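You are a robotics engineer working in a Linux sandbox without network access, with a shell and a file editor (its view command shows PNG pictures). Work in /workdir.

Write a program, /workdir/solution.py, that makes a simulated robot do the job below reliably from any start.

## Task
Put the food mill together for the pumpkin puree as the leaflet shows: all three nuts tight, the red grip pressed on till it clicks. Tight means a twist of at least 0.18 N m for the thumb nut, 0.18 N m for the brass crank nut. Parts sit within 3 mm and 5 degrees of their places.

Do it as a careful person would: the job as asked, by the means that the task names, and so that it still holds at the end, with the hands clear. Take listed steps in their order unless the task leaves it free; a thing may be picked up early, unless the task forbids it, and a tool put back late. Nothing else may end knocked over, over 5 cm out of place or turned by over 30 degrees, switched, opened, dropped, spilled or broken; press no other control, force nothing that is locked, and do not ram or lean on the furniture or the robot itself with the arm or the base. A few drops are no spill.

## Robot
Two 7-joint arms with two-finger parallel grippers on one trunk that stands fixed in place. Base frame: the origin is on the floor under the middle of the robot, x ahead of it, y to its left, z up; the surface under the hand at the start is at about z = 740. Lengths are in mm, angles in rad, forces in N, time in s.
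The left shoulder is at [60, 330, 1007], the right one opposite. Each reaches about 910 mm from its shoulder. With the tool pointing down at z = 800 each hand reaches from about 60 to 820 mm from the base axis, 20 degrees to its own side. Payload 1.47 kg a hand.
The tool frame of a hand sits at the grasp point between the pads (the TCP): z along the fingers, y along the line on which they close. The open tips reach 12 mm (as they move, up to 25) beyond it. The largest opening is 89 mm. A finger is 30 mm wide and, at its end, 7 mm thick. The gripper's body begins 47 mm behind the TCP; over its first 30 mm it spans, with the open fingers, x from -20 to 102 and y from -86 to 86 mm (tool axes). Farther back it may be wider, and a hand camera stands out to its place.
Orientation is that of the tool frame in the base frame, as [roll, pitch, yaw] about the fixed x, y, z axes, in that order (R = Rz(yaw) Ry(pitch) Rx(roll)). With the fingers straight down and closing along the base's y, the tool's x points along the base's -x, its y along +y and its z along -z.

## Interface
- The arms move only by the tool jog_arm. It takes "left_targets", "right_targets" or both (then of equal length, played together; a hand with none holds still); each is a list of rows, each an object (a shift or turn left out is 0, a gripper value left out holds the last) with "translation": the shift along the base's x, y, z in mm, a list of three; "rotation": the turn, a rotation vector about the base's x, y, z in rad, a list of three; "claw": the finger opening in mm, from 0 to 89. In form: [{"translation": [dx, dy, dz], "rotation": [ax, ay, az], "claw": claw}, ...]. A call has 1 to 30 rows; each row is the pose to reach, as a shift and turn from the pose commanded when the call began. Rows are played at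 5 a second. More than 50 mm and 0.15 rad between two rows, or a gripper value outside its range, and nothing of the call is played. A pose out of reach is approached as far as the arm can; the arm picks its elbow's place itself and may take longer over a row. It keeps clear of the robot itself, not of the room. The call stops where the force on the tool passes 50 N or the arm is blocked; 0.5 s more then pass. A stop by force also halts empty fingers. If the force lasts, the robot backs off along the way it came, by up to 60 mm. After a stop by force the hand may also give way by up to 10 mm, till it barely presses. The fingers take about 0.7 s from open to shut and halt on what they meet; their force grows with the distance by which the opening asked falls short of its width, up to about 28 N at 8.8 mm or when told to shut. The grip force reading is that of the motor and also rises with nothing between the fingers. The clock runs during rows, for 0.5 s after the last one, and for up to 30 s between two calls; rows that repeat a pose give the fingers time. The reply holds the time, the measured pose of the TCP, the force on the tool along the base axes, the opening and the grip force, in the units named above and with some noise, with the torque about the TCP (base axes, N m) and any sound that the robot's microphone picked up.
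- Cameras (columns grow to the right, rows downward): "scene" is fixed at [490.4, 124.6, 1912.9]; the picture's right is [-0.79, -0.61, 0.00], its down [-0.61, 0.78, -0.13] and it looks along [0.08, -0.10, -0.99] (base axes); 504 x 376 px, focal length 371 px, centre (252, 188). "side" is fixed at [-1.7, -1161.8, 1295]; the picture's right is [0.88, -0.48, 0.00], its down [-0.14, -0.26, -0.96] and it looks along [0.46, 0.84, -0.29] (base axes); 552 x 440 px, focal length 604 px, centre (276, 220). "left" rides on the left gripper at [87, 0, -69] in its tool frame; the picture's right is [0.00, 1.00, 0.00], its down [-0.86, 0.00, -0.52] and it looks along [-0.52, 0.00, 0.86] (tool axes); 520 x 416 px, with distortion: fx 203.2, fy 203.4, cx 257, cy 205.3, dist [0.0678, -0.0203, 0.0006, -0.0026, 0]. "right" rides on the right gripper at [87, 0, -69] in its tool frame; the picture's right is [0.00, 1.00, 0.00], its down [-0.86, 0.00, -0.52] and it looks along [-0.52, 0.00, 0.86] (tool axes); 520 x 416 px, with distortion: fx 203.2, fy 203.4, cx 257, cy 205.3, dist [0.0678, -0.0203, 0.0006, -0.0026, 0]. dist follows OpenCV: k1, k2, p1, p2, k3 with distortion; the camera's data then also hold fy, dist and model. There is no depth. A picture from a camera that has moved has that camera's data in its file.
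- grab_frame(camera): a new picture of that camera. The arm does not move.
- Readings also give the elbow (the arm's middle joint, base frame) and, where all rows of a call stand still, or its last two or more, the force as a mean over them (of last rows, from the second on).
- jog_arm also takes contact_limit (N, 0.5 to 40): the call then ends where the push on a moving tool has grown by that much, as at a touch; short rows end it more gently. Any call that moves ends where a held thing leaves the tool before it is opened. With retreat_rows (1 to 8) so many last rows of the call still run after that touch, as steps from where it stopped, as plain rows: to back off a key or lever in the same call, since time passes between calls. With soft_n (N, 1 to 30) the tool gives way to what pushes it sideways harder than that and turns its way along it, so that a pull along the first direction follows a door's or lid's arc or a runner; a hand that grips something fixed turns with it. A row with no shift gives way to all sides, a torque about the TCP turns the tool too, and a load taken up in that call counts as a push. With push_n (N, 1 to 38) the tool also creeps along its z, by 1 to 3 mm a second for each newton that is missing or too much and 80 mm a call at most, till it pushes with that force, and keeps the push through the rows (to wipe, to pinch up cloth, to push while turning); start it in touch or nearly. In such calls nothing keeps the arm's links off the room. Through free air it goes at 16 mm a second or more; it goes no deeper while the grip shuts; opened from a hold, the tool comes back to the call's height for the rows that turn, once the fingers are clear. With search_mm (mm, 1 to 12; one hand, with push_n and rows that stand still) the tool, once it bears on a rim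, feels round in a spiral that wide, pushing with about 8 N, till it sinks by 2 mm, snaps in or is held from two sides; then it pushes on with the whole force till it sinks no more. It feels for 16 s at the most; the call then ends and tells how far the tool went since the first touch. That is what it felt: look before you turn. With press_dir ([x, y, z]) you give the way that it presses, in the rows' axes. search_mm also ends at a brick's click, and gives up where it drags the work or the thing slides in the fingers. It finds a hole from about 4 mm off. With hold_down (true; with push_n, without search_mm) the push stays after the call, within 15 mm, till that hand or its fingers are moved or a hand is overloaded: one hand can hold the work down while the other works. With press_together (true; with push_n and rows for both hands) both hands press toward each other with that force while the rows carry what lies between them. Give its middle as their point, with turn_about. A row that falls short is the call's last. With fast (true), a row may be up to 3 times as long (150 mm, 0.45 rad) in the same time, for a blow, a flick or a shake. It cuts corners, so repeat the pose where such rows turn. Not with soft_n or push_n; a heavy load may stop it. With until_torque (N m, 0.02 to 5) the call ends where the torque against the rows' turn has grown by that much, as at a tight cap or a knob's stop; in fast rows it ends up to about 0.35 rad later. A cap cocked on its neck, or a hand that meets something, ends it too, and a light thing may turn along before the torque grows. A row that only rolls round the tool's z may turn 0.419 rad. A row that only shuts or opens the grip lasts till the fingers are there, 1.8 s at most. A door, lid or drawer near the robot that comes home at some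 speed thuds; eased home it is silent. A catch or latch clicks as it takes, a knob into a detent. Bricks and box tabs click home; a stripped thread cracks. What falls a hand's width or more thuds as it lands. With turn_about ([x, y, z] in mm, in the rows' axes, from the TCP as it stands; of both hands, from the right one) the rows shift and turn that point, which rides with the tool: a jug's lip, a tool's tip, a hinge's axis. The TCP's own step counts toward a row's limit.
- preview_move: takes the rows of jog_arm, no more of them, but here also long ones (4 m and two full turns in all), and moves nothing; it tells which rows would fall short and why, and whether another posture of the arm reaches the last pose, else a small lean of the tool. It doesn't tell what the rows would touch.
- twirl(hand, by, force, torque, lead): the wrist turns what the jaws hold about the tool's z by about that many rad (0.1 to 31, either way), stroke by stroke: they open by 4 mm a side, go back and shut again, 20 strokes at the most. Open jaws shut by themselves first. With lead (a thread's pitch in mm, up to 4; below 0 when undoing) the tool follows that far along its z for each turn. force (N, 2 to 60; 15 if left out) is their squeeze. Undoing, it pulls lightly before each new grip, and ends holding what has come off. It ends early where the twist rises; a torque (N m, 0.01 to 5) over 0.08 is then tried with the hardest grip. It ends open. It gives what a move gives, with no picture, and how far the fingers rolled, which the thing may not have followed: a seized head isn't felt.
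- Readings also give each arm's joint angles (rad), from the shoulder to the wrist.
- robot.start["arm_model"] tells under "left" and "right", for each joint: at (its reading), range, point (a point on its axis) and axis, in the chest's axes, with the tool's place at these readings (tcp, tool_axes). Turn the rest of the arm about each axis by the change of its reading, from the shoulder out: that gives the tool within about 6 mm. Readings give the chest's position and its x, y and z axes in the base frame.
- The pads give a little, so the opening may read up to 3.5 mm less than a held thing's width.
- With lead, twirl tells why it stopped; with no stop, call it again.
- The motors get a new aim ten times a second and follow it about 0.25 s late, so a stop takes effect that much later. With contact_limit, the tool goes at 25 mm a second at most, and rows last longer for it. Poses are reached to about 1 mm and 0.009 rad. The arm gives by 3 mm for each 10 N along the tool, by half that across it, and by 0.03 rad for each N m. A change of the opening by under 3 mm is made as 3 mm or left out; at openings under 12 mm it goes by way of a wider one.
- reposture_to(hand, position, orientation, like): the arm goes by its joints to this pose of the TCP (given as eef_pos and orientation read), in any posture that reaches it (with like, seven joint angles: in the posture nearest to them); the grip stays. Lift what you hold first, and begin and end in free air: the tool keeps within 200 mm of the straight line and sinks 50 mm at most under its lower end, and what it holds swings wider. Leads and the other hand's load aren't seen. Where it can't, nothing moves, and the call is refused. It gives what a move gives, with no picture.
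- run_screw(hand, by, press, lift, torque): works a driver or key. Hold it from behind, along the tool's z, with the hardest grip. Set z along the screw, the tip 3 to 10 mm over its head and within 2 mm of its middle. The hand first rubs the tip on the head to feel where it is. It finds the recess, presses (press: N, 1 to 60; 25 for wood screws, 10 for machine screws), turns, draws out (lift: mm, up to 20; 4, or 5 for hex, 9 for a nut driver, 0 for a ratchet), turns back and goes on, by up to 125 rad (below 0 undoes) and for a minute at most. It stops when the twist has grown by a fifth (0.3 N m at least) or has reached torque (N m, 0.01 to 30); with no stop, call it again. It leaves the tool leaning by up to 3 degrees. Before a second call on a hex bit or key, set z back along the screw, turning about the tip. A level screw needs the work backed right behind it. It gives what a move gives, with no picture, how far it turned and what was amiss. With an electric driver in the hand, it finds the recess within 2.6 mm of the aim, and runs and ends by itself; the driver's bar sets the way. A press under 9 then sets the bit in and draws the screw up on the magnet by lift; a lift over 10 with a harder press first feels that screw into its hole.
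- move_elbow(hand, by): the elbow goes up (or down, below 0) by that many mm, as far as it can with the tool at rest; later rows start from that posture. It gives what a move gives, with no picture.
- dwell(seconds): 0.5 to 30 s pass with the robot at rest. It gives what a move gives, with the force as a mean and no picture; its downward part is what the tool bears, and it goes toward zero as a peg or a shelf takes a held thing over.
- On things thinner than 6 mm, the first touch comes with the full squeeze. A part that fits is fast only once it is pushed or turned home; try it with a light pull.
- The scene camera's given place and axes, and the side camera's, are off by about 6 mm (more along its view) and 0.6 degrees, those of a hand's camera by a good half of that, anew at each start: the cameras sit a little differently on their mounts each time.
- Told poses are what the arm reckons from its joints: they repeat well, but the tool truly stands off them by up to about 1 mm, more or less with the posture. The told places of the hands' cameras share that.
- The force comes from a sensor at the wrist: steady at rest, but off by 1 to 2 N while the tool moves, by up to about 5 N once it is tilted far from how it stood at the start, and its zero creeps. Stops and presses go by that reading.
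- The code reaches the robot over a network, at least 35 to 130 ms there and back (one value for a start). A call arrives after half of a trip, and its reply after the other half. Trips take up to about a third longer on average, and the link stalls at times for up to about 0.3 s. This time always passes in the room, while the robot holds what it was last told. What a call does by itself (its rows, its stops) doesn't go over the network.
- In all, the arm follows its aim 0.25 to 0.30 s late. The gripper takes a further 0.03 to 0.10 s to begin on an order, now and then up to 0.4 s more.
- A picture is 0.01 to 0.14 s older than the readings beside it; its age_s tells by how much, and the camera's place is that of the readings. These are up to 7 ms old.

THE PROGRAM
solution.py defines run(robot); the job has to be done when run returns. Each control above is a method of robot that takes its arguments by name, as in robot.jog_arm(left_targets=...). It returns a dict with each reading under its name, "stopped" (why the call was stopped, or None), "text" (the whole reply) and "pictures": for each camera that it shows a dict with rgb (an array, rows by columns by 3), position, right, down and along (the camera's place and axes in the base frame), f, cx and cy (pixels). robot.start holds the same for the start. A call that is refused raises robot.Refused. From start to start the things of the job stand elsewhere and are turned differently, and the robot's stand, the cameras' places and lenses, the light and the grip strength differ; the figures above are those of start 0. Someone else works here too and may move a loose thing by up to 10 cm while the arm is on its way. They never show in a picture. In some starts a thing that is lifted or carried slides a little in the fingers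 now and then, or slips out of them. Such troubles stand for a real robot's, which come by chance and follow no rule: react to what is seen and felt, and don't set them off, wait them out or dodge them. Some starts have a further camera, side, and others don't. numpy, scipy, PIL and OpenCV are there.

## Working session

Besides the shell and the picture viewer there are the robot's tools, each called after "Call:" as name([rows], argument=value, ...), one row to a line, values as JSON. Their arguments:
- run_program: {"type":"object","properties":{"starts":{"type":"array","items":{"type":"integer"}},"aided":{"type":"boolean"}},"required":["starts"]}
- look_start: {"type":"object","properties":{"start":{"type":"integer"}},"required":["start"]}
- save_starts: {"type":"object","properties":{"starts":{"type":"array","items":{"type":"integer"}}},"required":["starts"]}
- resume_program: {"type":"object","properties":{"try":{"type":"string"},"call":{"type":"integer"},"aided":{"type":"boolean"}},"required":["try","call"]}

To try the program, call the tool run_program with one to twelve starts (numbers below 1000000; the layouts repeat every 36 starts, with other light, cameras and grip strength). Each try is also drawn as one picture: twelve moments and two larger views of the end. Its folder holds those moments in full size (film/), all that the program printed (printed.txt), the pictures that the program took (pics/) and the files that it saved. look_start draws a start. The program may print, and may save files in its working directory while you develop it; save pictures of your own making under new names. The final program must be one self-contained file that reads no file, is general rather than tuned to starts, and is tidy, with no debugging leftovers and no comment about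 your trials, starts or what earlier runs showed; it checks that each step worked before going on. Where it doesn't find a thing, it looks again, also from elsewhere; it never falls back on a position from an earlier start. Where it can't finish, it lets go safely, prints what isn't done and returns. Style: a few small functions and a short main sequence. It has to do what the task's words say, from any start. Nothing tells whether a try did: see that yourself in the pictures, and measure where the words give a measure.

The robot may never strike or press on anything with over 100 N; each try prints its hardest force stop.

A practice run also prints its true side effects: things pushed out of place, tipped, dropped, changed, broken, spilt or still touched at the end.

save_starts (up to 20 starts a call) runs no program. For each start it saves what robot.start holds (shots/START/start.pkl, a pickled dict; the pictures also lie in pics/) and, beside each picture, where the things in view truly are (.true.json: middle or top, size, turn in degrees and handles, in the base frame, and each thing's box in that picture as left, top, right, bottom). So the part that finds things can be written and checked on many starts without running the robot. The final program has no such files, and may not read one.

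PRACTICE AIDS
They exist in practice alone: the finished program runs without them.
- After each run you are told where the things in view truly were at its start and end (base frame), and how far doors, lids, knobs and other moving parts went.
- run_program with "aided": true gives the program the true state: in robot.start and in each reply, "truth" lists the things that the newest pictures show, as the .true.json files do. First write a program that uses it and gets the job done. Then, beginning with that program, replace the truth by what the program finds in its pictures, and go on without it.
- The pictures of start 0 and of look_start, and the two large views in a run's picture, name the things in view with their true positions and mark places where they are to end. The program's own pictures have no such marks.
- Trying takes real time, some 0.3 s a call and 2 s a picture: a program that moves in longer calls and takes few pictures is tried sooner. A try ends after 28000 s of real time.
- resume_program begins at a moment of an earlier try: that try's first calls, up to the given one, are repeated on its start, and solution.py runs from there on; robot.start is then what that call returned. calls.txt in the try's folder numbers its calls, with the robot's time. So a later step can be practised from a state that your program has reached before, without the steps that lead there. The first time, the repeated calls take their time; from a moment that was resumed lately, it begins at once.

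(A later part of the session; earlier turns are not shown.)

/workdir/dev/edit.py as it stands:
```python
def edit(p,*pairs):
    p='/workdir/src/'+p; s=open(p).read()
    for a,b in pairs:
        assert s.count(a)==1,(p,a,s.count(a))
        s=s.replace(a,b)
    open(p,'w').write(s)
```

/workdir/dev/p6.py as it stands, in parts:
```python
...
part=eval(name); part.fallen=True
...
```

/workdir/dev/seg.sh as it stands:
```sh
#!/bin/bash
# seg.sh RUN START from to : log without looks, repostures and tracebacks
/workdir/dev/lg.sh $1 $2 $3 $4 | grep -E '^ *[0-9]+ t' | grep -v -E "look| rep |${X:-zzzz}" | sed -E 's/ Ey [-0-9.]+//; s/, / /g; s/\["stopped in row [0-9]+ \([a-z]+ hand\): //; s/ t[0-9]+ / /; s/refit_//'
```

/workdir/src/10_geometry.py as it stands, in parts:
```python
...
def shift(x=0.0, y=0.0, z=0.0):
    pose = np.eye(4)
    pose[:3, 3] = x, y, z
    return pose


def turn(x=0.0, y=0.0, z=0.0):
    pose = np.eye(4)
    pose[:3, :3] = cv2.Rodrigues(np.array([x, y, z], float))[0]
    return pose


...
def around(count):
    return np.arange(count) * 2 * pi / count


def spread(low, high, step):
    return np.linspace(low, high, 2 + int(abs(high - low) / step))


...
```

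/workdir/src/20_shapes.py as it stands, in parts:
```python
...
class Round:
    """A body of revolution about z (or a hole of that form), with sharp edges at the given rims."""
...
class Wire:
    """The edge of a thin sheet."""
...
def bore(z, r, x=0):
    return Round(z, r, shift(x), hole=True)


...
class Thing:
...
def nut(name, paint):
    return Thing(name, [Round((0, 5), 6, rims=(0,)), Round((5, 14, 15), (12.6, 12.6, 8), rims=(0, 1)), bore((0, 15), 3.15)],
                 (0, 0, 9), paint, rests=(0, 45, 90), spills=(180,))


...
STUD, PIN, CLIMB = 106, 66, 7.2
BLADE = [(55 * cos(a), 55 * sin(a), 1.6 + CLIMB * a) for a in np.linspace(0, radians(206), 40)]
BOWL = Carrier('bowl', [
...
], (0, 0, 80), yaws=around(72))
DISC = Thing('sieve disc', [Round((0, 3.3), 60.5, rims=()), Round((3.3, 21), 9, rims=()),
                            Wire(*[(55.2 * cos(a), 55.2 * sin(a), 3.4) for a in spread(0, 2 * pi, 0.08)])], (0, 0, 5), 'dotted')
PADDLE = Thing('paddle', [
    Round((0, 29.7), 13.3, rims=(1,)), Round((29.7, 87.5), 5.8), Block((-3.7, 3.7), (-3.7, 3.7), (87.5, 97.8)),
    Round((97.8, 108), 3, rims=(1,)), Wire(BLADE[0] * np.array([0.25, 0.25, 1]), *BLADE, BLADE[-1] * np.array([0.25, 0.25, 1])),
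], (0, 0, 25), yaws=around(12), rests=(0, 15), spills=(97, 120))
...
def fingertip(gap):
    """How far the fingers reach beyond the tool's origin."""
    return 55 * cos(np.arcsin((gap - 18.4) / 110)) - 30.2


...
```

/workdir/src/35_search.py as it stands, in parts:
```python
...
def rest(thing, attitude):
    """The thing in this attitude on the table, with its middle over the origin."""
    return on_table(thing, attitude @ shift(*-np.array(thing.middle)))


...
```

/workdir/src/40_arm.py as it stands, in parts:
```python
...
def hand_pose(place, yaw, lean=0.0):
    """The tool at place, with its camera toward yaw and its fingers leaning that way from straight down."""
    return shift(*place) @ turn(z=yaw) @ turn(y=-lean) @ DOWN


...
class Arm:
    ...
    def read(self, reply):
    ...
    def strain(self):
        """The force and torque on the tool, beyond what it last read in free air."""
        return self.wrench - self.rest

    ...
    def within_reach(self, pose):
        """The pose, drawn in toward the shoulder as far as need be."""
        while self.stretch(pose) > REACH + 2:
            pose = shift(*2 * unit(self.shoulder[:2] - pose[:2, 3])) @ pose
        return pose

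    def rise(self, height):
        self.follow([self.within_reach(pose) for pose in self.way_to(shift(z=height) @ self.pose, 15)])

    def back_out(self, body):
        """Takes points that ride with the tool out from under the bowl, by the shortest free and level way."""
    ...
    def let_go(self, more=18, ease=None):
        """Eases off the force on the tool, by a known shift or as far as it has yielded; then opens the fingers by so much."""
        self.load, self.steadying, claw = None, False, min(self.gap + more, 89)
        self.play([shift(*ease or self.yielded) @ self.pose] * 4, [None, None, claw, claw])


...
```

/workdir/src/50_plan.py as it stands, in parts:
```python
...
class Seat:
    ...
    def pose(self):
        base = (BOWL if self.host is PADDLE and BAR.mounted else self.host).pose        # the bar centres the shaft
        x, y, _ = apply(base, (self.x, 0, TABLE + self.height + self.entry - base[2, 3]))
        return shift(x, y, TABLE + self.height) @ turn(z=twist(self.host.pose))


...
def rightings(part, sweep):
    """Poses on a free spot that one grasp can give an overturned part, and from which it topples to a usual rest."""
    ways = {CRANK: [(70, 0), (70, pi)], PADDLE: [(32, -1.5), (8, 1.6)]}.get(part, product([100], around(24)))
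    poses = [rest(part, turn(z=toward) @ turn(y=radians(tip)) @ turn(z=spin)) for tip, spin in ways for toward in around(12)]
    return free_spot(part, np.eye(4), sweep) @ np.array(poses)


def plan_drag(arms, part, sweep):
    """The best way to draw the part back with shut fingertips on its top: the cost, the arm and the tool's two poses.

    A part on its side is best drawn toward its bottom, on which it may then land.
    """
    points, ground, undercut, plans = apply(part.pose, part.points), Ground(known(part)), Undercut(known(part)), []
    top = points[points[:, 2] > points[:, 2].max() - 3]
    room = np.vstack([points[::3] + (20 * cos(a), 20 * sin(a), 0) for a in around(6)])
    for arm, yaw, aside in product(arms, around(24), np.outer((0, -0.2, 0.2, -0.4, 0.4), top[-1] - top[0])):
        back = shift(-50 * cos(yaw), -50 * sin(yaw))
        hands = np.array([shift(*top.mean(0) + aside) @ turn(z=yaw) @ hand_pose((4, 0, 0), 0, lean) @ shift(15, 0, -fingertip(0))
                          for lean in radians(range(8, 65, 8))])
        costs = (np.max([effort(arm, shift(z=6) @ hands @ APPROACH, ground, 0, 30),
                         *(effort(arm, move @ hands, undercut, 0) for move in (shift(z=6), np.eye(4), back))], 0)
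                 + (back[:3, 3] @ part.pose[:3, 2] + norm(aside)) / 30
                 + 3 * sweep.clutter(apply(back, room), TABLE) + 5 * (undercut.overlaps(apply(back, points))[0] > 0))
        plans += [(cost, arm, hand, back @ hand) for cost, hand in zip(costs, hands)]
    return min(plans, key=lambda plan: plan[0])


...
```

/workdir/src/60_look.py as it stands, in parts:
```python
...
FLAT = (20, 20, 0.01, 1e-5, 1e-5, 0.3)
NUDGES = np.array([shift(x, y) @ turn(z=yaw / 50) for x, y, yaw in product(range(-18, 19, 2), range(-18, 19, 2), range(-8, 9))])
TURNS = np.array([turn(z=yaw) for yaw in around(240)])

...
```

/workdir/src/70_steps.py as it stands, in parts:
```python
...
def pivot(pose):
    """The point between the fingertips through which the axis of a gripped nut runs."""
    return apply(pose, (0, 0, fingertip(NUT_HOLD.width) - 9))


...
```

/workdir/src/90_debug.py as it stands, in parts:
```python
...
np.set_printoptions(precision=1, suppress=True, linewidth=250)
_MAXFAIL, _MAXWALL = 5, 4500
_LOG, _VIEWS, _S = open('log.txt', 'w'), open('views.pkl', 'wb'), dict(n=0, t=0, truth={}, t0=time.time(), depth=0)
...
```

```bash
cd /workdir && cat src/70_steps.py
```

```text
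# ---------------------------------------------------------------- putting parts in place

def pick(arm, part, grasp, views, avoid):
    """Takes the part up. Where the fingers land on something, that place is added to avoid and they open less from then on."""
    hold = HOLDS[part]
    arm.travel(part.pose @ grasp @ APPROACH, hold.opening - 8 * bool(avoid))
    refit_loose(arm, part, views)
    touched = arm.feel(part.pose @ grasp)
    if norm((arm.pose - part.pose @ grasp)[:3, 3]) > hold.spare + 2 * (not touched):
        avoid.append(apply(part.pose @ grasp, hold.tips[0]))
        raise Failed(f'the fingers do not get round the {part.name}')
    if touched:
        arm.play([shift(z=1) @ arm.pose])
    if not arm.shut_on(hold.width):
        raise Failed(f'the fingers missed the {part.name}')
    arm.load, arm.held, arm.origin = part, inv(arm.pose) @ part.pose, part.pose


def set_down(arm, goal):
    """Puts the held part on the table."""
    arm.travel(shift(z=25) @ goal @ inv(arm.held))
    refit_load(arm, arm.look())
    arm.feel(shift(z=-20) @ goal @ inv(arm.held))
    arm.let_go()
    arm.follow(arm.way_to(arm.pose @ APPROACH, 15))


def drag(arms, part, sweep, views):
    """Draws the part out of a spot where the open fingers have no room."""
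    cost, arm, start, end = plan_drag(arms, part, sweep)
    if cost == np.inf or match(part, part.pose, views, known(part))[0] < 0.37:
        raise Failed(f'the {part.name} is not clearly seen where a hand can reach it')
    arm.travel(shift(z=6) @ start @ APPROACH, 0)
    arm.feel(shift(z=6) @ start)
    arm.feel(shift(z=-8) @ start)
    arm.play(arm.way_to(shift(*(end - start)[:3, 3]) @ arm.pose, 4), push_n=4, press_dir=[0, 0, -1])
    arm.play([shift(z=6) @ arm.pose, *arm.way_to(shift(z=6) @ arm.pose @ APPROACH, 15)])


def line_up(arm, spin, gauged=False):
    """Looks at the held part and the mill; gives the tool pose at which the part is on its seat."""
    view, seat = arm.look(), SEATS[arm.load]
    refit_load(arm, view, gauged)
    if not refit_mill([view]):
        raise Failed('the bowl is not where it was')
    if arm.load in (PADDLE, CRANK, GRIP):
        refit_part(seat.host, [view])
    return seat.pose @ spin @ inv(arm.held)


def gauge(arm, target):
    """Sets the held nut off centre on the tip of its thread, to learn how high it sits in the fingers."""
    tip = shift(*4.4 * target[:3, 1] + SEATS[arm.load].entry * UP) @ target
    arm.follow(arm.way_to(shift(z=6) @ tip))
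    if arm.feel(shift(z=-10) @ tip):
        arm.held = inv(arm.pose) @ shift(z=tip[2, 3] - arm.pose[2, 3]) @ arm.load.pose
    arm.play(arm.way_to(shift(z=10) @ arm.pose))


def jiggles(part):
    """Spots in the frame of the part's seat, each with small motions that help it over a rim from there.

    Wiping finds a stud or pin. The loose shaft would only go along with that, so parts are rocked onto it;
    so would the crank, unless the grip is wiped along it.
    """
    if part is GRIP:
        spots = sorted(product((0, 4.5, -4.5), (0, 2.5, -2.5, 5, -5)), key=lambda spot: hypot(spot[0], 2 * spot[1]))
        return [(shift(*spot), [shift(3 * sin(a)) for a in spread(0, 2 * pi, 0.6)]) for spot in spots]
    swing, roll = 0.04 * (part is CRANK), SEATS[part].rock
    wipes = [(shift(y=y), [shift(r * cos(a), r * sin(a)) @ turn(z=swing * r) for a in (way, way + pi / 2)
                           for r in reach * np.array([1, 2, 1, 0, -1, -2, -1, 0]) / 2])
             for y, way, reach in zip((0, 1.6, -1.6, 0, 3.2, -3.2), radians((0, 0, 0, 45, 0, 0)), (2.5, 2.5, 2.5, 4, 4, 4))]
    rocks = [(shift(x, -1.2 * side), [*(turn(x=side * roll * share) for share in (0, 0.5, 1, 1, 0.5)), shift(-x, 1.2 * side)])
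             for x in (0, 2, -2, 3.5, -3.5) for side in (1, -1)]
    return rocks[:6] + wipes[:2] + rocks[6:] if roll else wipes


def pass_rim(arm, target):
    """Sets the held part anew on the rim that it bears on and jiggles it, spot by spot; tells whether it sank."""
    mouth, rim = inv(target) @ SEATS[arm.load].pose, arm.pose[2, 3]
    for spot, jiggle in jiggles(arm.load):
        start = shift(z=rim - target[2, 3]) @ target @ mouth @ spot @ inv(mouth)
        arm.play(shift(*arm.yielded + 2 * UP) @ np.array([arm.pose, *arm.way_to(start)]))
        arm.feel(shift(z=-5) @ start)
        if arm.pose[2, 3] > rim - 1.2:
            arm.play(arm.pose @ mouth @ jiggle @ inv(mouth), push_n=4, press_dir=[0, 0, -1])
        if arm.pose[2, 3] < rim - 1.2:
            return True
    return False


def lower(arm, target):
    """Feels down, past the rims that it meets, till the tool bears at the target's height; tells whether it does."""
    while True:
        arm.feel(shift(*(arm.pose[:3, 3] + arm.yielded - target[:3, 3])[:2], -8) @ target)
        above = arm.pose[2, 3] - target[2, 3]
        if above < 1.8 or not pass_rim(arm, target):
            return -6.5 < above < 1.8


def caught(arm):
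    """Whether the held part is round its stud or pin, which then resists a small shift both ways."""
    way, forces = SEATS[arm.load].pose[:3, 0], []
    for step in arm.yielded + UP + 2.5 * way, -5 * way, 2.5 * way - UP:
        arm.play([shift(*step) @ arm.pose] * 3)
        forces.append(arm.strain[:3] @ way)
    return min(-forces[0], forces[1]) > 0.8


def insert(arm, goal):
    """Lowers the held part onto its seat, lets go and checks that it sits there."""
    part = arm.load
    seat = SEATS[part]
    spin, hover = inv(seat.pose) @ goal, shift(z=seat.entry + 6)
    arm.travel(shift(z=max(seat.entry + 25, 125 - seat.height)) @ goal @ inv(arm.held))
    for _ in range(3):
        target = line_up(arm, spin)
        if HOLDS[part] is NUT_HOLD:
            gauge(arm, target)
        else:
            arm.feel(hover @ target)
        target = line_up(arm, spin, HOLDS[part] is NUT_HOLD)
        arm.follow(arm.way_to(hover @ target))
        if lower(arm, target) and (not seat.travel or caught(arm)):
            break
        arm.play(arm.way_to(shift(z=target[2, 3] + seat.entry + 20 - arm.pose[2, 3]) @ arm.pose, 10))
    else:
        raise Failed(f'the {part.name} does not go onto its seat')
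    arm.let_go()
    arm.rise(45)
    if not sits(part, [arm.look()]):
        raise Failed(f'the {part.name} is not seen on its seat')


def sits(part, views):
    """Whether the views show the part on its seat; if so, it is taken to be there."""
    before, seat = part.pose, SEATS[part]
    part.pose, part.mounted = seat.pose, True
    part.mounted = refit_mill(views) and (part is not GRIP or refit_part(CRANK, views)) and refit_part(part, views)
    if not part.mounted:
        part.pose = before
    elif part in (BAR, GRIP):
        part.pose = seat.pose
    return part.mounted


def next_carry(arms, part, sweep, avoid):
    """Plans a carry to the part's seat or, where that is too awkward, a step toward it; gives the plan and how it ends."""
    seat = SEATS[part]
    goals, rise = np.array([seat.pose @ turn(z=spin) for spin in seat.spins]), seat.entry + 25
    plan, put = plan_carry(arms, part, part.pose, goals, rise, sweep, avoid), insert
    if plan[0] > 4:
        middle = Sweep(close_views(nearest(arms, part.place), np.array([470, 0, 0])), ((300, -330), (690, 330)), known())
        if part.overturned(part.pose):
            goals = rightings(part, middle)
            plan, put = plan_carry(arms, part, part.pose, goals, rise, sweep, avoid), set_down
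        cost = plan[0]
        for stops in stopovers(part, middle):
            first = plan_carry(arms, part, part.pose, stops, 40, sweep, avoid)
            both = hypot(first[0], plan_carry(arms, part, stops[0], goals, rise, middle)[0]) if first[0] < cost else cost
            if both < cost:
                plan, cost, put = first, both, set_down
    return plan, put


def carry(arms, part, avoid):
    """Finds the part and takes it to its seat, or a step toward that."""
    if part in (CRANK, GRIP):
        refit_part(SEATS[part].host, locate_mill(arms))
    views = locate(arms, part)
    sweep = Sweep(views, (part.place[:2] - 90, part.place[:2] + 90), known())
    plan, put = next_carry(arms, part, sweep, avoid)
    if plan[0] == np.inf or len(avoid) > 2:
        avoid.clear()
        drag(arms, part, sweep, views)
    else:
        _, arm, grasp, goal = plan
        pick(arm, part, grasp, views, avoid)
        put(arm, goal)


# ---------------------------------------------------------------- fastening

BEARING, TIGHT, AMPLE = 0.09, 0.18, 0.3     # N m: a nut has come to bear, is tight, and is turned no further


def pivot(pose):
    """The point between the fingertips through which the axis of a gripped nut runs."""
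    return apply(pose, (0, 0, fingertip(NUT_HOLD.width) - 9))


def tight(torques):
    """Whether the latest torques on a nut show that it is tight."""
    return torques[-1] >= AMPLE or sum(torque >= TIGHT for torque in torques[-10:]) >= 5


def strokes(arm, arc, push, turned, most):
    """Turns the nut between the fingers on till it is tight, or has turned the most; tells whether it got tight.

    While the nut runs free the hand pushes on it and gives way sideways, lest it drag the mill.
    """
    stride, last = 3 if tilt(arc[0] @ DOWN) < 0.01 else 1, len(arc) - 1
    at, torques = len(arc) // 2, [0]
    while turned < most and not tight(torques):
        centring = min(last / 18, 1) * (pivot(arm.pose) - pivot(arc[0]))        # short strokes tell little of the middle
        back, before = shift(*centring[:2]) @ arc, arm.wrench[5]
        arm.follow([*back[at:0:-stride], back[0]])
        drift, at, sunk = (before - arm.wrench[5]) / at, 0, 0       # the sensor's zero drifts along the arc
        if not arm.shut_on(NUT_HOLD.width):
            raise Failed('the nut is not between the fingers')
        while at < last and turned < most and not tight(torques):
            free, high = max(torques[-4:]) < BEARING, pivot(arm.pose)[2] > pivot(arc[0])[2] - 2.5
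            count = min(6 if free and turned < 35 else 3, last - at)
            ease = GIVE * (arm.strain[:3] * (free, free, 1) - push * free * high * UP)
            step = shift(*pivot(arm.pose) + ease - pivot(arc[0])) @ arc[at:at + count + 1]
            if arm.play([*step[:-1:stride], step[-1]]):
                raise Failed('the hand was stopped while it turned a nut')
            at, turned, sunk = at + count, turned + count * NOTCH, sunk - ease[2]
            torques.append(arm.strain[5] - drift * at + np.cross(arm.pose[:3, 3] - pivot(arm.pose), arm.strain[:3])[2] / 1000)
        arm.let_go(12, (*arm.yielded[:2], sunk))
    return tight(torques)


def screw(arm, nut, arc, push, turned=0, most=55):
    """Brings the fingers round the nut and turns it along the arc; tells whether it is down and tight."""
    middle = len(arc) // 2
    arm.travel(shift(z=35) @ arc[middle], NUT_HOLD.opening)
    inspect(arm, nut)
    arc = shift(*(nut.pose[:3, 3] - pivot(arc[0]))[:2]) @ arc
    if arm.feel(arc[middle]):
        raise Failed(f'the fingers do not get round the {nut.name}')
    firm = strokes(arm, arc, push, turned, most)
    arm.rise(35)
    arm.follow(arm.way_to(shift(z=35) @ arc[middle]))
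    inspect(arm, nut)
    return firm and nut.pose[2, 3] < SEATS[nut].pose[2, 3] - 2


def fasten_bar(arms, nut):
    """Tightens a thumb nut with the arm that has more room round it."""
    ground = Ground(known(nut))
    (worth, arc), arm = max(((turning_arc(arm, nut, ground), arm) for arm in arms), key=lambda plan: plan[0][0])
    if not worth:
        raise Failed(f'no hand can turn the {nut.name}')
    if not screw(arm, nut, arc, 3):
        raise Failed(f'the {nut.name} did not get tight')


def swung(angles):
    """The motions that swing the crank round the shaft by these angles."""
    return about(CRANK.pose[:3, 3], np.array([turn(z=angle) for angle in angles]))


def fasten_crank(arms, nut):
    """Tightens the brass nut while the other hand holds the crank by its pin.

    The nut drags the shaft to one end of its play in the crank; a swing to and fro centres it before it is clamped.
    """
    set_crank(arms, 0.15)
    plan = plan_steadying(arms)
    if not plan:
        raise Failed('no hand can hold the crank')
    helper, grasp, arc = plan
    helper.travel(CRANK.pose @ grasp @ APPROACH, 30)
    inspect(helper, CRANK)
    if helper.feel(CRANK.pose @ grasp) or not helper.shut_on(PIN_HOLD.width):
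        raise Failed('the fingers missed the crank')
    helper.steadying = True
    for turned, most in (0, 34), (34, 42), (42, 58):
        if screw(helper.other, nut, arc, 14, turned, most):
            break
        pin = apply(CRANK.pose, (PIN, 0, 0))
        helper.play([shift(*place - pin) @ helper.pose for place in apply(swung((0.1, 0.19, 0.19, 0.1, 0)), [pin])[:, 0]])
    else:
        raise Failed(f'the {nut.name} did not get tight')
    helper.other.park()
    helper.let_go()
    helper.follow(helper.way_to(helper.pose @ APPROACH, 15))


def set_crank(arms, tolerance):
    """Turns the crank, and the paddle with it, till they lie along the bar."""
    for _ in range(7):
        views = locate_mill(arms)
        if not refit_part(CRANK, views):
            raise Failed('the crank is not in its place')
        play = wrap(twist(PADDLE.pose) - twist(CRANK.pose)) if BRASS_NUT.done and refit_part(PADDLE, views) else 0
        off = wrap(twist(BOWL.pose) - twist(CRANK.pose) - play / 2 * (abs(play) < 0.17))
        if abs(off) < tolerance:
            return
        level = shift(*CRANK.pose[:3, 3]) @ turn(z=twist(CRANK.pose)) @ inv(CRANK.pose)
        swing = swung(spread(0, np.clip(off, -1.2, 1.2), 0.06)) @ level
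        sweep = Sweep(views, (CRANK.place[:2] - 90, CRANK.place[:2] + 90), known())
        plan = plan_carry(arms, CRANK, CRANK.pose, swing[-1:] @ CRANK.pose, 40, sweep)
        if plan[0] == np.inf:
            raise Failed('no hand can turn the crank')
        _, arm, grasp, _ = plan
        arm.travel(CRANK.pose @ grasp @ APPROACH, HOLDS[CRANK].opening)
        if arm.feel(CRANK.pose @ grasp) or not arm.shut_on(HOLDS[CRANK].width):
            raise Failed('the fingers missed the crank')
        arm.play(shift(*arm.yielded) @ swing @ arm.pose)
        arm.let_go()
        arm.rise(45)
    raise Failed('the crank does not stay along the bar')


def fasten_grip(arms, grip):
    """Presses the grip on with shut fingers, harder and harder till it clicks."""
    top = shift(*apply(grip.pose, (0, 0, 42)))
    hands = np.array([top @ hand_pose((0, 0, 0), yaw, lean) @ shift(z=-fingertip(0))
                      for yaw, lean in product(around(24), radians((0, 8, 16)))])
    costs = np.array([effort(arm, hands, Ground(known(grip)), 0, 20) for arm in arms])
    which, index = np.unravel_index(costs.argmin(), costs.shape)
    arm, hand = arms[which], inv(top) @ hands[index]
    arm.travel(shift(z=30) @ top @ hand, 0)
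    inspect(arm, CRANK, grip)
    top = shift(*apply(grip.pose, (0, 0, 42)))
    arm.follow(arm.way_to(shift(z=8) @ top @ hand))
    if not arm.feel(shift(z=-8) @ top @ hand):
        raise Failed(f'the fingers missed the {grip.name}')
    for force in range(12, 37, 4):
        arm.play([arm.pose] * 8, push_n=force, press_dir=[0, 0, -1])
        clicked = re.search('heard:.*(snap|click)', arm.text)
        if clicked:
            break
    arm.play(arm.way_to(shift(z=arm.yielded[2] + 25) @ arm.pose, 4))
    if not clicked:
        raise Failed(f'the {grip.name} did not click')
```

```bash
cd /workdir && nproc && wc -l src/*.py && awk 'length>125 {print FILENAME": "FNR": "length}' src/[1-8]*.py; cat dev/edit.py
```

```text
2
   86 src/10_geometry.py
  215 src/20_shapes.py
  192 src/30_vision.py
  160 src/35_search.py
  297 src/40_arm.py
  223 src/50_plan.py
  218 src/60_look.py
  328 src/70_steps.py
   54 src/80_run.py
  208 src/90_debug.py
 1981 total
src/20_shapes.py: 179: 128
src/20_shapes.py: 182: 128
src/40_arm.py: 288: 127
src/50_plan.py: 168: 126
src/50_plan.py: 188: 129
src/60_look.py: 4: 128
src/70_steps.py: 4: 127
src/70_steps.py: 73: 126
src/70_steps.py: 219: 126
def edit(p,*pairs):
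    p='/workdir/src/'+p; s=open(p).read()
    for a,b in pairs:
        assert s.count(a)==1,(p,a,s.count(a))
        s=s.replace(a,b)
    open(p,'w').write(s)
```

```bash
cd /workdir && cp -r src src_old10 && cat > /tmp/e.py <<'EOF'
exec(open('dev/edit.py').read())
edit('30_vision.py',("    return pose\n\n\n\n\ndef best_fit","    return pose\n\n\ndef best_fit"))
edit('20_shapes.py',
("""    return Thing(name, [Round((0, 5), 6, rims=(0,)), Round((5, 14, 15), (12.6, 12.6, 8), rims=(0, 1)), bore((0, 15), 3.15)],
                 (0, 0, 9), paint, rests=(0, 45, 90), spills=(180,))""",
"""    shape = [Round((0, 5), 6, rims=(0,)), Round((5, 14, 15), (12.6, 12.6, 8), rims=(0, 1)), bore((0, 15), 3.15)]
    return Thing(name, shape, (0, 0, 9), paint, rests=(0, 45, 90), spills=(180,))"""),
("""DISC = Thing('sieve disc', [Round((0, 3.3), 60.5, rims=()), Round((3.3, 21), 9, rims=()),
                            Wire(*[(55.2 * cos(a), 55.2 * sin(a), 3.4) for a in spread(0, 2 * pi, 0.08)])], (0, 0, 5), 'dotted')""",
"""DISC = Thing('sieve disc', [
    Round((0, 3.3), 60.5, rims=()), Round((3.3, 21), 9, rims=()),
    Wire(*[(55.2 * cos(a), 55.2 * sin(a), 3.4) for a in spread(0, 2 * pi, 0.08)]),
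], (0, 0, 5), 'dotted')"""),
("""    Round((97.8, 108), 3, rims=(1,)), Wire(BLADE[0] * np.array([0.25, 0.25, 1]), *BLADE, BLADE[-1] * np.array([0.25, 0.25, 1])),""",
"""    Round((97.8, 108), 3, rims=(1,)), Wire(BLADE[0] / (4, 4, 1), *BLADE, BLADE[-1] / (4, 4, 1)),"""),
("BLADE = [(55 * cos(a), 55 * sin(a), 1.6 + CLIMB * a) for a in np.linspace(0, radians(206), 40)]",
 "BLADE = np.array([(55 * cos(a), 55 * sin(a), 1.6 + CLIMB * a) for a in np.linspace(0, radians(206), 40)])"))
edit('40_arm.py',
('''"""Eases off the force on the tool, by a known shift or as far as it has yielded; then opens the fingers by so much."""''',
 '''"""Eases off the force on the tool, by a known shift or as far as it has yielded; then opens by so much more."""'''))
edit('50_plan.py',
("""    poses = [rest(part, turn(z=toward) @ turn(y=radians(tip)) @ turn(z=spin)) for tip, spin in ways for toward in around(12)]""",
"""    poses = [rest(part, turn(z=toward) @ turn(y=radians(tip)) @ turn(z=spin))
             for tip, spin in ways for toward in around(12)]"""),
("""        back = shift(-50 * cos(yaw), -50 * sin(yaw))
        hands = np.array([shift(*top.mean(0) + aside) @ turn(z=yaw) @ hand_pose((4, 0, 0), 0, lean) @ shift(15, 0, -fingertip(0))
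                          for lean in radians(range(8, 65, 8))])
""",
"""        back, hands = shift(-50 * cos(yaw), -50 * sin(yaw)), shift(*top.mean(0) + aside) @ turn(z=yaw) @ touches
"""),
("""    room = np.vstack([points[::3] + (20 * cos(a), 20 * sin(a), 0) for a in around(6)])
    for arm, yaw""",
"""    room = np.vstack([points[::3] + (20 * cos(a), 20 * sin(a), 0) for a in around(6)])
    touches = np.array([hand_pose((4, 0, 0), 0, lean) @ shift(15, 0, -fingertip(0)) for lean in radians(range(8, 65, 8))])
    for arm, yaw"""))
edit('60_look.py',
("""NUDGES = np.array([shift(x, y) @ turn(z=yaw / 50) for x, y, yaw in product(range(-18, 19, 2), range(-18, 19, 2), range(-8, 9))])""",
"""NUDGES = np.array([shift(x, y) @ turn(z=yaw / 50)
                   for x, y, yaw in product(range(-18, 19, 2), range(-18, 19, 2), range(-8, 9))])"""))
edit('70_steps.py',
('''"""Takes the part up. Where the fingers land on something, that place is added to avoid and they open less from then on."""''',
 '''"""Grips the part. Where the fingers land on something, that place joins avoid and they open less from then on."""'''),
("""    wipes = [(shift(y=y), [shift(r * cos(a), r * sin(a)) @ turn(z=swing * r) for a in (way, way + pi / 2)
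                           for r in reach * np.array([1, 2, 1, 0, -1, -2, -1, 0]) / 2])
             for y, way, reach in zip((0, 1.6, -1.6, 0, 3.2, -3.2), radians((0, 0, 0, 45, 0, 0)), (2.5, 2.5, 2.5, 4, 4, 4))]
""",
"""    wipes = [(shift(y=y), [shift(r * cos(a), r * sin(a)) @ turn(z=swing * r) for a in (way, way + pi / 2)
                           for r in reach * np.array([1, 2, 1, 0, -1, -2, -1, 0]) / 2])
             for y, way, reach in ((0, 0, 2.5), (1.6, 0, 2.5), (-1.6, 0, 2.5), (0, pi / 4, 4), (3.2, 0, 4), (-3.2, 0, 4))]
"""),
("""            torques.append(arm.strain[5] - drift * at + np.cross(arm.pose[:3, 3] - pivot(arm.pose), arm.strain[:3])[2] / 1000)
""",
"""            lever = (arm.pose[:3, 3] - pivot(arm.pose)) / 1000
            torques.append(arm.strain[5] + np.cross(lever, arm.strain[:3])[2] - drift * at)
"""))
EOF
python3 /tmp/e.py && sed -i 's/^_MAXFAIL, _MAXWALL = 5, 4500/_MAXFAIL, _MAXWALL = 9, 5500/' src/90_debug.py && ./build.sh; awk 'length>124 {print FILENAME": "FNR": "length}' src/[1-8]*.py; cat dev/p6.py; export OMP_NUM_THREADS=1; ls runs | tail -3
```

```text
1995 solution.py
src/40_arm.py: 260: 125
src/50_plan.py: 168: 126
src/70_steps.py: 73: 126
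exec(open('/workdir/dev/p3.py').read().split("if __name__")[0])
run,s,ns,name=sys.argv[1:5]; ns=eval(ns)
V=views_of(run,s,ns); views=[V[n] for n in ns]; restore(views[-1]); arms=mkarms(int(s),596)
part=eval(name); part.fallen=True
T=views[-1].rec['truth'][{'crank':'mill crank'}.get(part.name,part.name)][0]
share,part.pose=find_near(part,shift(*T['centre'])@shift(*-np.array(part.middle)),60,views); settle(part,views); print(share,part.place,np.degrees(tilt(part.pose)),part.pose[:3,2],match(part,part.pose,views,known(part)))
sweep=Sweep(views,(part.place[:2]-90,part.place[:2]+90),known())
t=time.time(); c,a,st,en=plan_drag(arms,part,sweep); print(c,a.side,st[:3,3],'lean %.0f yaw %.0f'%(np.degrees(tilt(st@DOWN)),np.degrees(twist(st@DOWN))),(en-st)[:3,3],time.time()-t)
sheet([overlay(v,[(part,part.pose)],260,500,known(part)) for v in views],2)
036_start69
036_start72
036_start75
```

```bash
cd /workdir && grep -n "look " runs/036_start42/log.txt | sed -n 28,50p | head -30; export OMP_NUM_THREADS=1; ls runs/036_start42 | head -20
```

```text
153:  92 t176 w406     look right
161:  95 t182 w417     look right
169: 101 t192 w437     look right
174: 103 t196 w446     look right
188: 111 t210 w478     look right
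200: 116 t218 w496     look left
202: 118 t220 w501     look left
210: 121 t224 w509     look left
225: 132 t242 w548   look right
227: 134 t244 w552   look right
237: 139 t251 w566     look left
239: 141 t254 w572     look left
241: 143 t256 w578     look left
243: 145 t258 w582     look left
248: 150 t264 w591     look right
250: 152 t266 w595     look right
252: 154 t268 w599     look right
254: 156 t270 w604     look right
265: 161 t294 w659     look left
267: 163 t296 w663     look left
275: 166 t300 w671     look left
285: 174 t313 w695   look right
287: 176 t315 w699   look right
calls.txt
film
film.png
log.txt
pics
printed.txt
solution.py
views.pkl
```

Call:
run_program(starts=[77,78,79,80,81,83,84,85], aided=false)

```text
start 77: the program ran to its end; ended at 1766 s after 1143 calls; force stops 0; side effects: none; picture: runs/037_start77/film.png
truly, at the start (base frame, mm): food mill bowl middle [677.0, 65.0, 806.0], turned -90.0 degrees; sieve disc middle [490.0, 223.0, 750.0], turned -70.0 degrees; mill paddle middle [686.0, -142.0, 802.0], turned -174.0 degrees; bearing sleeve middle [849.0, -202.0, 763.0], turned 148.0 degrees; cross bar middle [680.0, 418.0, 758.0], turned -8.0 degrees; mill crank middle [781.0, 292.0, 752.0], turned 175.0 degrees; thumb nut middle [545.0, -111.0, 750.0], turned -127.0 degrees; thumb nut middle [808.0, -277.0, 747.0], turned -11.0 degrees; brass crank nut middle [494.0, 87.0, 747.0], turned 86.0 degrees; crank grip middle [604.0, 528.0, 753.0], turned -135.0 degrees; ribbed rest middle [677.0, 393.0, 747.0], turned -98.0 degrees; fuse holder middle [655.0, -760.0, 749.0], turned -90.0 degrees
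truly, at the end (base frame, mm): food mill bowl middle [677.0, 67.0, 806.0], turned -97.0 degrees; sieve disc middle [662.0, 43.0, 784.0], turned -91.0 degrees; mill paddle middle [677.0, 41.0, 830.0], turned -96.0 degrees; bearing sleeve middle [662.0, 43.0, 830.0], turned 116.0 degrees; cross bar middle [662.0, 42.0, 857.0], turned -97.0 degrees; mill crank middle [658.0, 10.0, 875.0], turned -99.0 degrees; thumb nut middle [675.0, 148.0, 867.0], turned -170.0 degrees; thumb nut middle [650.0, -63.0, 867.0], turned -39.0 degrees; brass crank nut middle [662.0, 42.0, 880.0], turned -44.0 degrees; crank grip middle [653.0, -23.0, 894.0], turned 167.0 degrees
Trying again: the sleeve does not go onto its seat.

start 78: the program ran to its end; ended at 1094 s after 643 calls; force stops 0; side effects: ml grip is still touched; picture: runs/037_start78/film.png
truly, at the start (base frame, mm): food mill bowl middle [644.0, -46.0, 806.0], turned -91.0 degrees; sieve disc middle [423.0, 37.0, 750.0], turned -79.0 degrees; mill paddle middle [597.0, -307.0, 802.0], turned 86.0 degrees; bearing sleeve middle [490.0, -320.0, 771.0], turned -162.0 degrees; cross bar middle [615.0, 325.0, 758.0], turned 0.0 degrees; mill crank middle [688.0, 166.0, 752.0], turned -158.0 degrees; thumb nut middle [817.0, -312.0, 747.0], turned -65.0 degrees; thumb nut middle [668.0, -309.0, 755.0], turned 148.0 degrees; brass crank nut middle [485.0, -94.0, 747.0], turned -71.0 degrees; crank grip middle [650.0, 388.0, 753.0], turned 5.0 degrees; ribbed rest middle [615.0, 300.0, 747.0], turned -90.0 degrees; mill parts board middle [609.0, -278.0, 750.0], turned -91.0 degrees; clear panel cover middle [605.0, -445.0, 768.0], turned 0.0 degrees
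truly, at the end (base frame, mm): food mill bowl middle [642.0, -49.0, 806.0], turned -94.0 degrees; sieve disc middle [629.0, -72.0, 784.0], turned -99.0 degrees; mill paddle middle [644.0, -75.0, 830.0], turned -100.0 degrees; bearing sleeve middle [629.0, -72.0, 830.0], turned -48.0 degrees; cross bar middle [629.0, -73.0, 857.0], turned -94.0 degrees; mill crank middle [627.0, -105.0, 875.0], turned -95.0 degrees; thumb nut middle [636.0, 32.0, 867.0], turned -90.0 degrees; thumb nut middle [621.0, -179.0, 867.0], turned 39.0 degrees; brass crank nut middle [630.0, -73.0, 881.0], turned 57.0 degrees; crank grip middle [646.0, 253.0, 853.0], turned 74.0 degrees; ribbed rest middle [616.0, 303.0, 747.0], turned -92.0 degrees; leaflet middle [879.0, -15.0, 873.0], turned -89.0 degrees; clear panel cover middle [605.0, -445.0, 768.0], turned 0.0 degrees; mill parts board middle [609.0, -278.0, 750.0], turned -91.0 degrees
Trying again: the left hand fell short (out of reach).
CRASH = f(*a, **kw)
  File "solution.py", line 1764, in assemble
    withdraw(arms)
    ~~~~~~~~^^^^^^
  File "solution.py", line 1743, in withdraw
    set_down(arm, arm.origin)
    ~~~~~~~~^^^^^^^^^^^^^^^^^
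  File "solution.py", line 1876, in g
    raise RuntimeError('dev guard')
RuntimeError: dev guard

start 79: the program ran to its end; ended at 1266 s after 754 calls; force stops 0; side effects: none; picture: runs/037_start79/film.png
truly, at the start (base frame, mm): food mill bowl middle [627.0, -88.0, 806.0], turned -91.0 degrees; sieve disc middle [437.0, 29.0, 750.0], turned -70.0 degrees; mill paddle middle [565.0, -340.0, 802.0], turned -101.0 degrees; bearing sleeve middle [419.0, -237.0, 763.0], turned 59.0 degrees; cross bar middle [553.0, 313.0, 758.0], turned 32.0 degrees; mill crank middle [661.0, 279.0, 764.0], turned -16.0 degrees; thumb nut middle [878.0, -391.0, 747.0], turned -26.0 degrees; thumb nut middle [445.0, -166.0, 747.0], turned -154.0 degrees; brass crank nut middle [765.0, -439.0, 747.0], turned 10.0 degrees; crank grip middle [615.0, 116.0, 753.0], turned 68.0 degrees; mill parts board middle [622.0, -323.0, 750.0], turned -92.0 degrees; clear panel cover middle [605.0, -495.0, 768.0], turned 0.0 degrees
truly, at the end (base frame, mm): food mill bowl middle [626.0, -90.0, 806.0], turned -94.0 degrees; sieve disc middle [612.0, -113.0, 784.0], turned -89.0 degrees; mill paddle middle [627.0, -114.0, 830.0], turned -92.0 degrees; bearing sleeve middle [612.0, -114.0, 830.0], turned 51.0 degrees; cross bar middle [612.0, -115.0, 857.0], turned -94.0 degrees; mill crank middle [611.0, -147.0, 875.0], turned -94.0 degrees; thumb nut middle [619.0, -9.0, 867.0], turned -72.0 degrees; thumb nut middle [606.0, -220.0, 867.0], turned -141.0 degrees; brass crank nut middle [613.0, -115.0, 881.0], turned 169.0 degrees; crank grip middle [609.0, -181.0, 893.0], turned 117.0 degrees; ribbed rest middle [568.0, 288.0, 747.0], turned -58.0 degrees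; mill parts board middle [622.0, -323.0, 750.0], turned -92.0 degrees; clear panel cover middle [605.0, -495.0, 768.0], turned 0.0 degrees
Trying again: the sieve disc is not where it was.

start 80: the program ran to its end; ended at 1118 s after 750 calls; force stops 0; side effects: none; picture: runs/037_start80/film.png
truly, at the start (base frame, mm): food mill bowl middle [627.0, -35.0, 806.0], turned -90.0 degrees; sieve disc middle [438.0, 109.0, 750.0], turned -105.0 degrees; mill paddle middle [505.0, -294.0, 802.0], turned 179.0 degrees; bearing sleeve middle [492.0, -226.0, 771.0], turned 21.0 degrees; cross bar middle [623.0, 356.0, 758.0], turned 11.0 degrees; mill crank middle [677.0, 298.0, 765.0], turned 9.0 degrees; thumb nut middle [567.0, -364.0, 747.0], turned 2.0 degrees; thumb nut middle [762.0, -320.0, 747.0], turned -53.0 degrees; brass crank nut middle [686.0, -222.0, 755.0], turned -48.0 degrees; crank grip middle [623.0, 155.0, 753.0], turned -109.0 degrees; mill parts board middle [615.0, -275.0, 750.0], turned -90.0 degrees; clear panel cover middle [605.0, -445.0, 768.0], turned 0.0 degrees
truly, at the end (base frame, mm): food mill bowl middle [621.0, -34.0, 806.0], turned -94.0 degrees; sieve disc middle [608.0, -58.0, 784.0], turned -110.0 degrees; mill paddle middle [622.0, -60.0, 830.0], turned -95.0 degrees; bearing sleeve middle [608.0, -59.0, 830.0], turned -43.0 degrees; cross bar middle [608.0, -59.0, 857.0], turned -94.0 degrees; mill crank middle [605.0, -90.0, 875.0], turned -94.0 degrees; thumb nut middle [599.0, -165.0, 867.0], turned 63.0 degrees; thumb nut middle [615.0, 47.0, 867.0], turned -51.0 degrees; brass crank nut middle [608.0, -58.0, 880.0], turned 101.0 degrees; crank grip middle [603.0, -124.0, 894.0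], turned 150.0 degrees; clear panel cover middle [605.0, -445.0, 768.0], turned 0.0 degrees; mill parts board middle [615.0, -275.0, 750.0], turned -90.0 degrees; ribbed rest middle [629.0, 330.0, 747.0], turned -80.0 degrees

start 81: the program ran to its end; ended at 1117 s after 691 calls; force stops 0; side effects: none; picture: runs/037_start81/film.png
truly, at the start (base frame, mm): food mill bowl middle [677.0, 66.0, 806.0], turned -90.0 degrees; sieve disc middle [544.0, 259.0, 750.0], turned -92.0 degrees; mill paddle middle [873.0, -242.0, 794.0], turned 87.0 degrees; bearing sleeve middle [484.0, -27.0, 763.0], turned -166.0 degrees; cross bar middle [709.0, 444.0, 758.0], turned -14.0 degrees; mill crank middle [614.0, 406.0, 766.0], turned 179.0 degrees; thumb nut middle [492.0, -81.0, 747.0], turned -148.0 degrees; thumb nut middle [696.0, -176.0, 755.0], turned -73.0 degrees; brass crank nut middle [394.0, -127.0, 747.0], turned 57.0 degrees; crank grip middle [771.0, 279.0, 753.0], turned -129.0 degrees
truly, at the end (base frame, mm): food mill bowl middle [673.0, 63.0, 806.0], turned -93.0 degrees; sieve disc middle [660.0, 40.0, 784.0], turned -110.0 degrees; mill paddle middle [675.0, 37.0, 830.0], turned -97.0 degrees; bearing sleeve middle [661.0, 39.0, 830.0], turned -109.0 degrees; cross bar middle [661.0, 38.0, 857.0], turned 87.0 degrees; mill crank middle [662.0, 6.0, 875.0], turned -89.0 degrees; thumb nut middle [655.0, -68.0, 867.0], turned 139.0 degrees; thumb nut middle [665.0, 144.0, 867.0], turned -57.0 degrees; brass crank nut middle [661.0, 38.0, 881.0], turned -134.0 degrees; crank grip middle [662.0, -28.0, 893.0], turned -161.0 degrees

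start 83: the program ran to its end; ended at 1300 s after 829 calls; force stops 0; side effects: none; picture: runs/037_start83/film.png
truly, at the start (base frame, mm): food mill bowl middle [628.0, -38.0, 806.0], turned -89.0 degrees; sieve disc middle [545.0, 155.0, 750.0], turned -90.0 degrees; mill paddle middle [584.0, -306.0, 802.0], turned -53.0 degrees; bearing sleeve middle [394.0, -130.0, 763.0], turned 88.0 degrees; cross bar middle [680.0, 336.0, 758.0], turned -24.0 degrees; mill crank middle [734.0, 211.0, 752.0], turned -160.0 degrees; thumb nut middle [469.0, -174.0, 747.0], turned 41.0 degrees; thumb nut middle [801.0, -340.0, 747.0], turned -70.0 degrees; brass crank nut middle [698.0, -313.0, 755.0], turned 95.0 degrees; crank grip middle [421.0, 215.0, 753.0], turned 8.0 degrees; ribbed rest middle [669.0, 313.0, 747.0], turned -114.0 degrees
truly, at the end (base frame, mm): food mill bowl middle [625.0, -40.0, 806.0], turned -91.0 degrees; sieve disc middle [612.0, -63.0, 784.0], turned -120.0 degrees; mill paddle middle [627.0, -65.0, 830.0], turned -93.0 degrees; bearing sleeve middle [612.0, -65.0, 830.0], turned 76.0 degrees; cross bar middle [612.0, -65.0, 857.0], turned -91.0 degrees; mill crank middle [611.0, -97.0, 875.0], turned -92.0 degrees; thumb nut middle [614.0, 41.0, 867.0], turned 48.0 degrees; thumb nut middle [611.0, -171.0, 867.0], turned -91.0 degrees; brass crank nut middle [612.0, -65.0, 881.0], turned -79.0 degrees; crank grip middle [611.0, -131.0, 893.0], turned 137.0 degrees; clear panel cover middle [605.0, -445.0, 768.0], turned 0.0 degrees; mill parts board middle [618.0, -286.0, 750.0], turned -89.0 degrees
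Trying again: the red grip does not go onto its seat.

start 84: the program ran to its end; ended at 1157 s after 743 calls; force stops 0; side effects: none; picture: runs/037_start84/film.png
truly, at the start (base frame, mm): food mill bowl middle [677.0, 65.0, 806.0], turned -90.0 degrees; sieve disc middle [491.0, 230.0, 750.0], turned -53.0 degrees; mill paddle middle [625.0, -175.0, 802.0], turned -90.0 degrees; bearing sleeve middle [527.0, 79.0, 763.0], turned 148.0 degrees; cross bar middle [659.0, 453.0, 758.0], turned -28.0 degrees; mill crank middle [595.0, 431.0, 767.0], turned -28.0 degrees; thumb nut middle [649.0, -259.0, 747.0], turned -89.0 degrees; thumb nut middle [446.0, -8.0, 747.0], turned 130.0 degrees; brass crank nut middle [447.0, -145.0, 747.0], turned -121.0 degrees; crank grip middle [696.0, 256.0, 753.0], turned 123.0 degrees
truly, at the end (base frame, mm): food mill bowl middle [676.0, 62.0, 806.0], turned -92.0 degrees; sieve disc middle [663.0, 39.0, 784.0], turned -70.0 degrees; mill paddle middle [678.0, 37.0, 830.0], turned -93.0 degrees; bearing sleeve middle [663.0, 38.0, 830.0], turned 168.0 degrees; cross bar middle [663.0, 37.0, 857.0], turned 88.0 degrees; mill crank middle [662.0, 5.0, 875.0], turned -91.0 degrees; thumb nut middle [659.0, -69.0, 867.0], turned -175.0 degrees; thumb nut middle [666.0, 143.0, 867.0], turned 122.0 degrees; brass crank nut middle [663.0, 37.0, 881.0], turned 29.0 degrees; crank grip middle [662.0, -28.0, 894.0], turned -144.0 degrees
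Trying again: the first thumb nut is not where it was.

start 85: the program ran to its end; ended at 1740 s after 1142 calls; force stops 0; side effects: ml grip is still touched; picture: runs/037_start85/film.png
truly, at the start (base frame, mm): food mill bowl middle [627.0, 14.0, 806.0], turned -90.0 degrees; sieve disc middle [663.0, 227.0, 750.0], turned -75.0 degrees; mill paddle middle [470.0, -242.0, 802.0], turned -146.0 degrees; bearing sleeve middle [584.0, -269.0, 771.0], turned -48.0 degrees; cross bar middle [726.0, 412.0, 758.0], turned -2.0 degrees; mill crank middle [526.0, 419.0, 752.0], turned -179.0 degrees; thumb nut middle [705.0, -199.0, 755.0], turned 146.0 degrees; thumb nut middle [792.0, -250.0, 747.0], turned 93.0 degrees; brass crank nut middle [894.0, -245.0, 747.0], turned 118.0 degrees; crank grip middle [463.0, 139.0, 753.0], turned 128.0 degrees
truly, at the end (base frame, mm): food mill bowl middle [622.0, 16.0, 806.0], turned -91.0 degrees; sieve disc middle [609.0, -8.0, 784.0], turned -93.0 degrees; mill paddle middle [622.0, -1.0, 831.0], turned -57.0 degrees; bearing sleeve middle [609.0, -8.0, 830.0], turned -8.0 degrees; cross bar middle [609.0, -10.0, 857.0], turned -91.0 degrees; mill crank middle [629.0, -36.0, 875.0], turned -54.0 degrees; thumb nut middle [612.0, 97.0, 867.0], turned -111.0 degrees; thumb nut middle [608.0, -115.0, 867.0], turned 47.0 degrees; brass crank nut middle [610.0, -10.0, 881.0], turned 28.0 degrees; crank grip middle [609.0, 10.0, 933.0], turned 42.0 degrees; leaflet middle [864.0, 102.0, 873.0], turned -92.0 degrees; mill parts board middle [579.0, -230.0, 750.0], turned -98.0 degrees; clear panel cover middle [605.0, -395.0, 768.0], turned 0.0 degrees; ribbed rest middle [726.0, 391.0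, 747.0], turned -92.0 degrees
Trying again: the brass nut slipped out of the fingers.
Trying again: the right hand fell short (out of reach).
Trying again: a move of the right hand was refused (row 1 steps farther than a row can; nothing moved).
Trying again: the red grip does not go onto its seat.
Trying again: the red grip does not go onto its seat.
Trying again: a move of the right hand was refused (row 1 steps farther than a row can; nothing moved).
Trying again: a move of the right hand was refused (row 1 steps farther than a row can; nothing moved).
Trying again: a move of the right hand was refused (row 1 steps farther than a row can; nothing moved).
CRASH emble
    carry(arms, part, avoid)
    ~~~~~^^^^^^^^^^^^^^^^^^^
  File "solution.py", line 1870, in g
    r = f(*a, **kw)
  File "solution.py", line 1579, in carry
    put(arm, goal)
    ~~~^^^^^^^^^^^
  File "solution.py", line 1876, in g
    raise RuntimeError('dev guard')
RuntimeError: dev guard
```

```bash
cd /workdir; cat dev/ev.sh; tail -40 runs/037_start78/log.txt | cut -c1-260 | head -60
```

```text
#!/bin/bash
# ev.sh RUN START from to : events only
W=${W:-150} X="refit_mill|load match|TQ|> pick|= insert|> locate|FAILED in carry${X:+|$X}" /workdir/dev/seg.sh $1 $2 $3 $4 | grep -E '^ *[0-9]+ (=|>|FAILED|REF)'
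  File "solution.py", line 1870, in g
    r = f(*a, **kw)
  File "solution.py", line 1421, in set_down
    arm.travel(shift(z=25) @ goal @ inv(arm.held))
    ~~~~~~~~~~^^^^^^^^^^^^^^^^^^^^^^^^^^^^^^^^^^^^
  File "solution.py", line 906, in travel
    self.swing(way[1:], lambda poses: (lack(poses) + 10, 12 - self.room(poses, body)))
    ~~~~~~~~~~^^^^^^^^^^^^^^^^^^^^^^^^^^^^^^^^^^^^^^^^^^^^^^^^^^^^^^^^^^^^^^^^^^^^^^^^
  File "solution.py", line 920, in swing
    self.follow([pose for start, end in zip([self.pose, *way], way) for pose in bridge(start, end)])
    ~~~~~~~~~~~^^^^^^^^^^^^^^^^^^^^^^^^^^^^^^^^^^^^^^^^^^^^^^^^^^^^^^^^^^^^^^^^^^^^^^^^^^^^^^^^^^^^^
  File "solution.py", line 845, in follow
    self.confirm(poses[-1], stopped)
    ~~~~~~~~~~~~^^^^^^^^^^^^^^^^^^^^
  File "solution.py", line 853, in confirm
    raise Failed(f'the {self.side} hand fell short ({stopped or "out of reach"})')
<run_path>.Failed: the left hand fell short (stopped in row 14 (left hand): the arm was blocked (upper arm on something outside); the commanded pose is now the measured one)

During handling of the above exception, another exception occurred:

Traceback (most recent call last):
  File "solution.py", line 1991, in run
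    _run(_Proxy(robot))
    ~~~~^^^^^^^^^^^^^^^
  File "solution.py", line 1779, in run
    assemble(arms, part, fasten)
    ~~~~~~~~^^^^^^^^^^^^^^^^^^^^
  File "solution.py", line 1870, in g
    r = f(*a, **kw)
  File "solution.py", line 1764, in assemble
    withdraw(arms)
    ~~~~~~~~^^^^^^
  File "solution.py", line 1743, in withdraw
    set_down(arm, arm.origin)
    ~~~~~~~~^^^^^^^^^^^^^^^^^
  File "solution.py", line 1876, in g
    raise RuntimeError('dev guard')
RuntimeError: dev guard

 641 t1094 w2988  END
```

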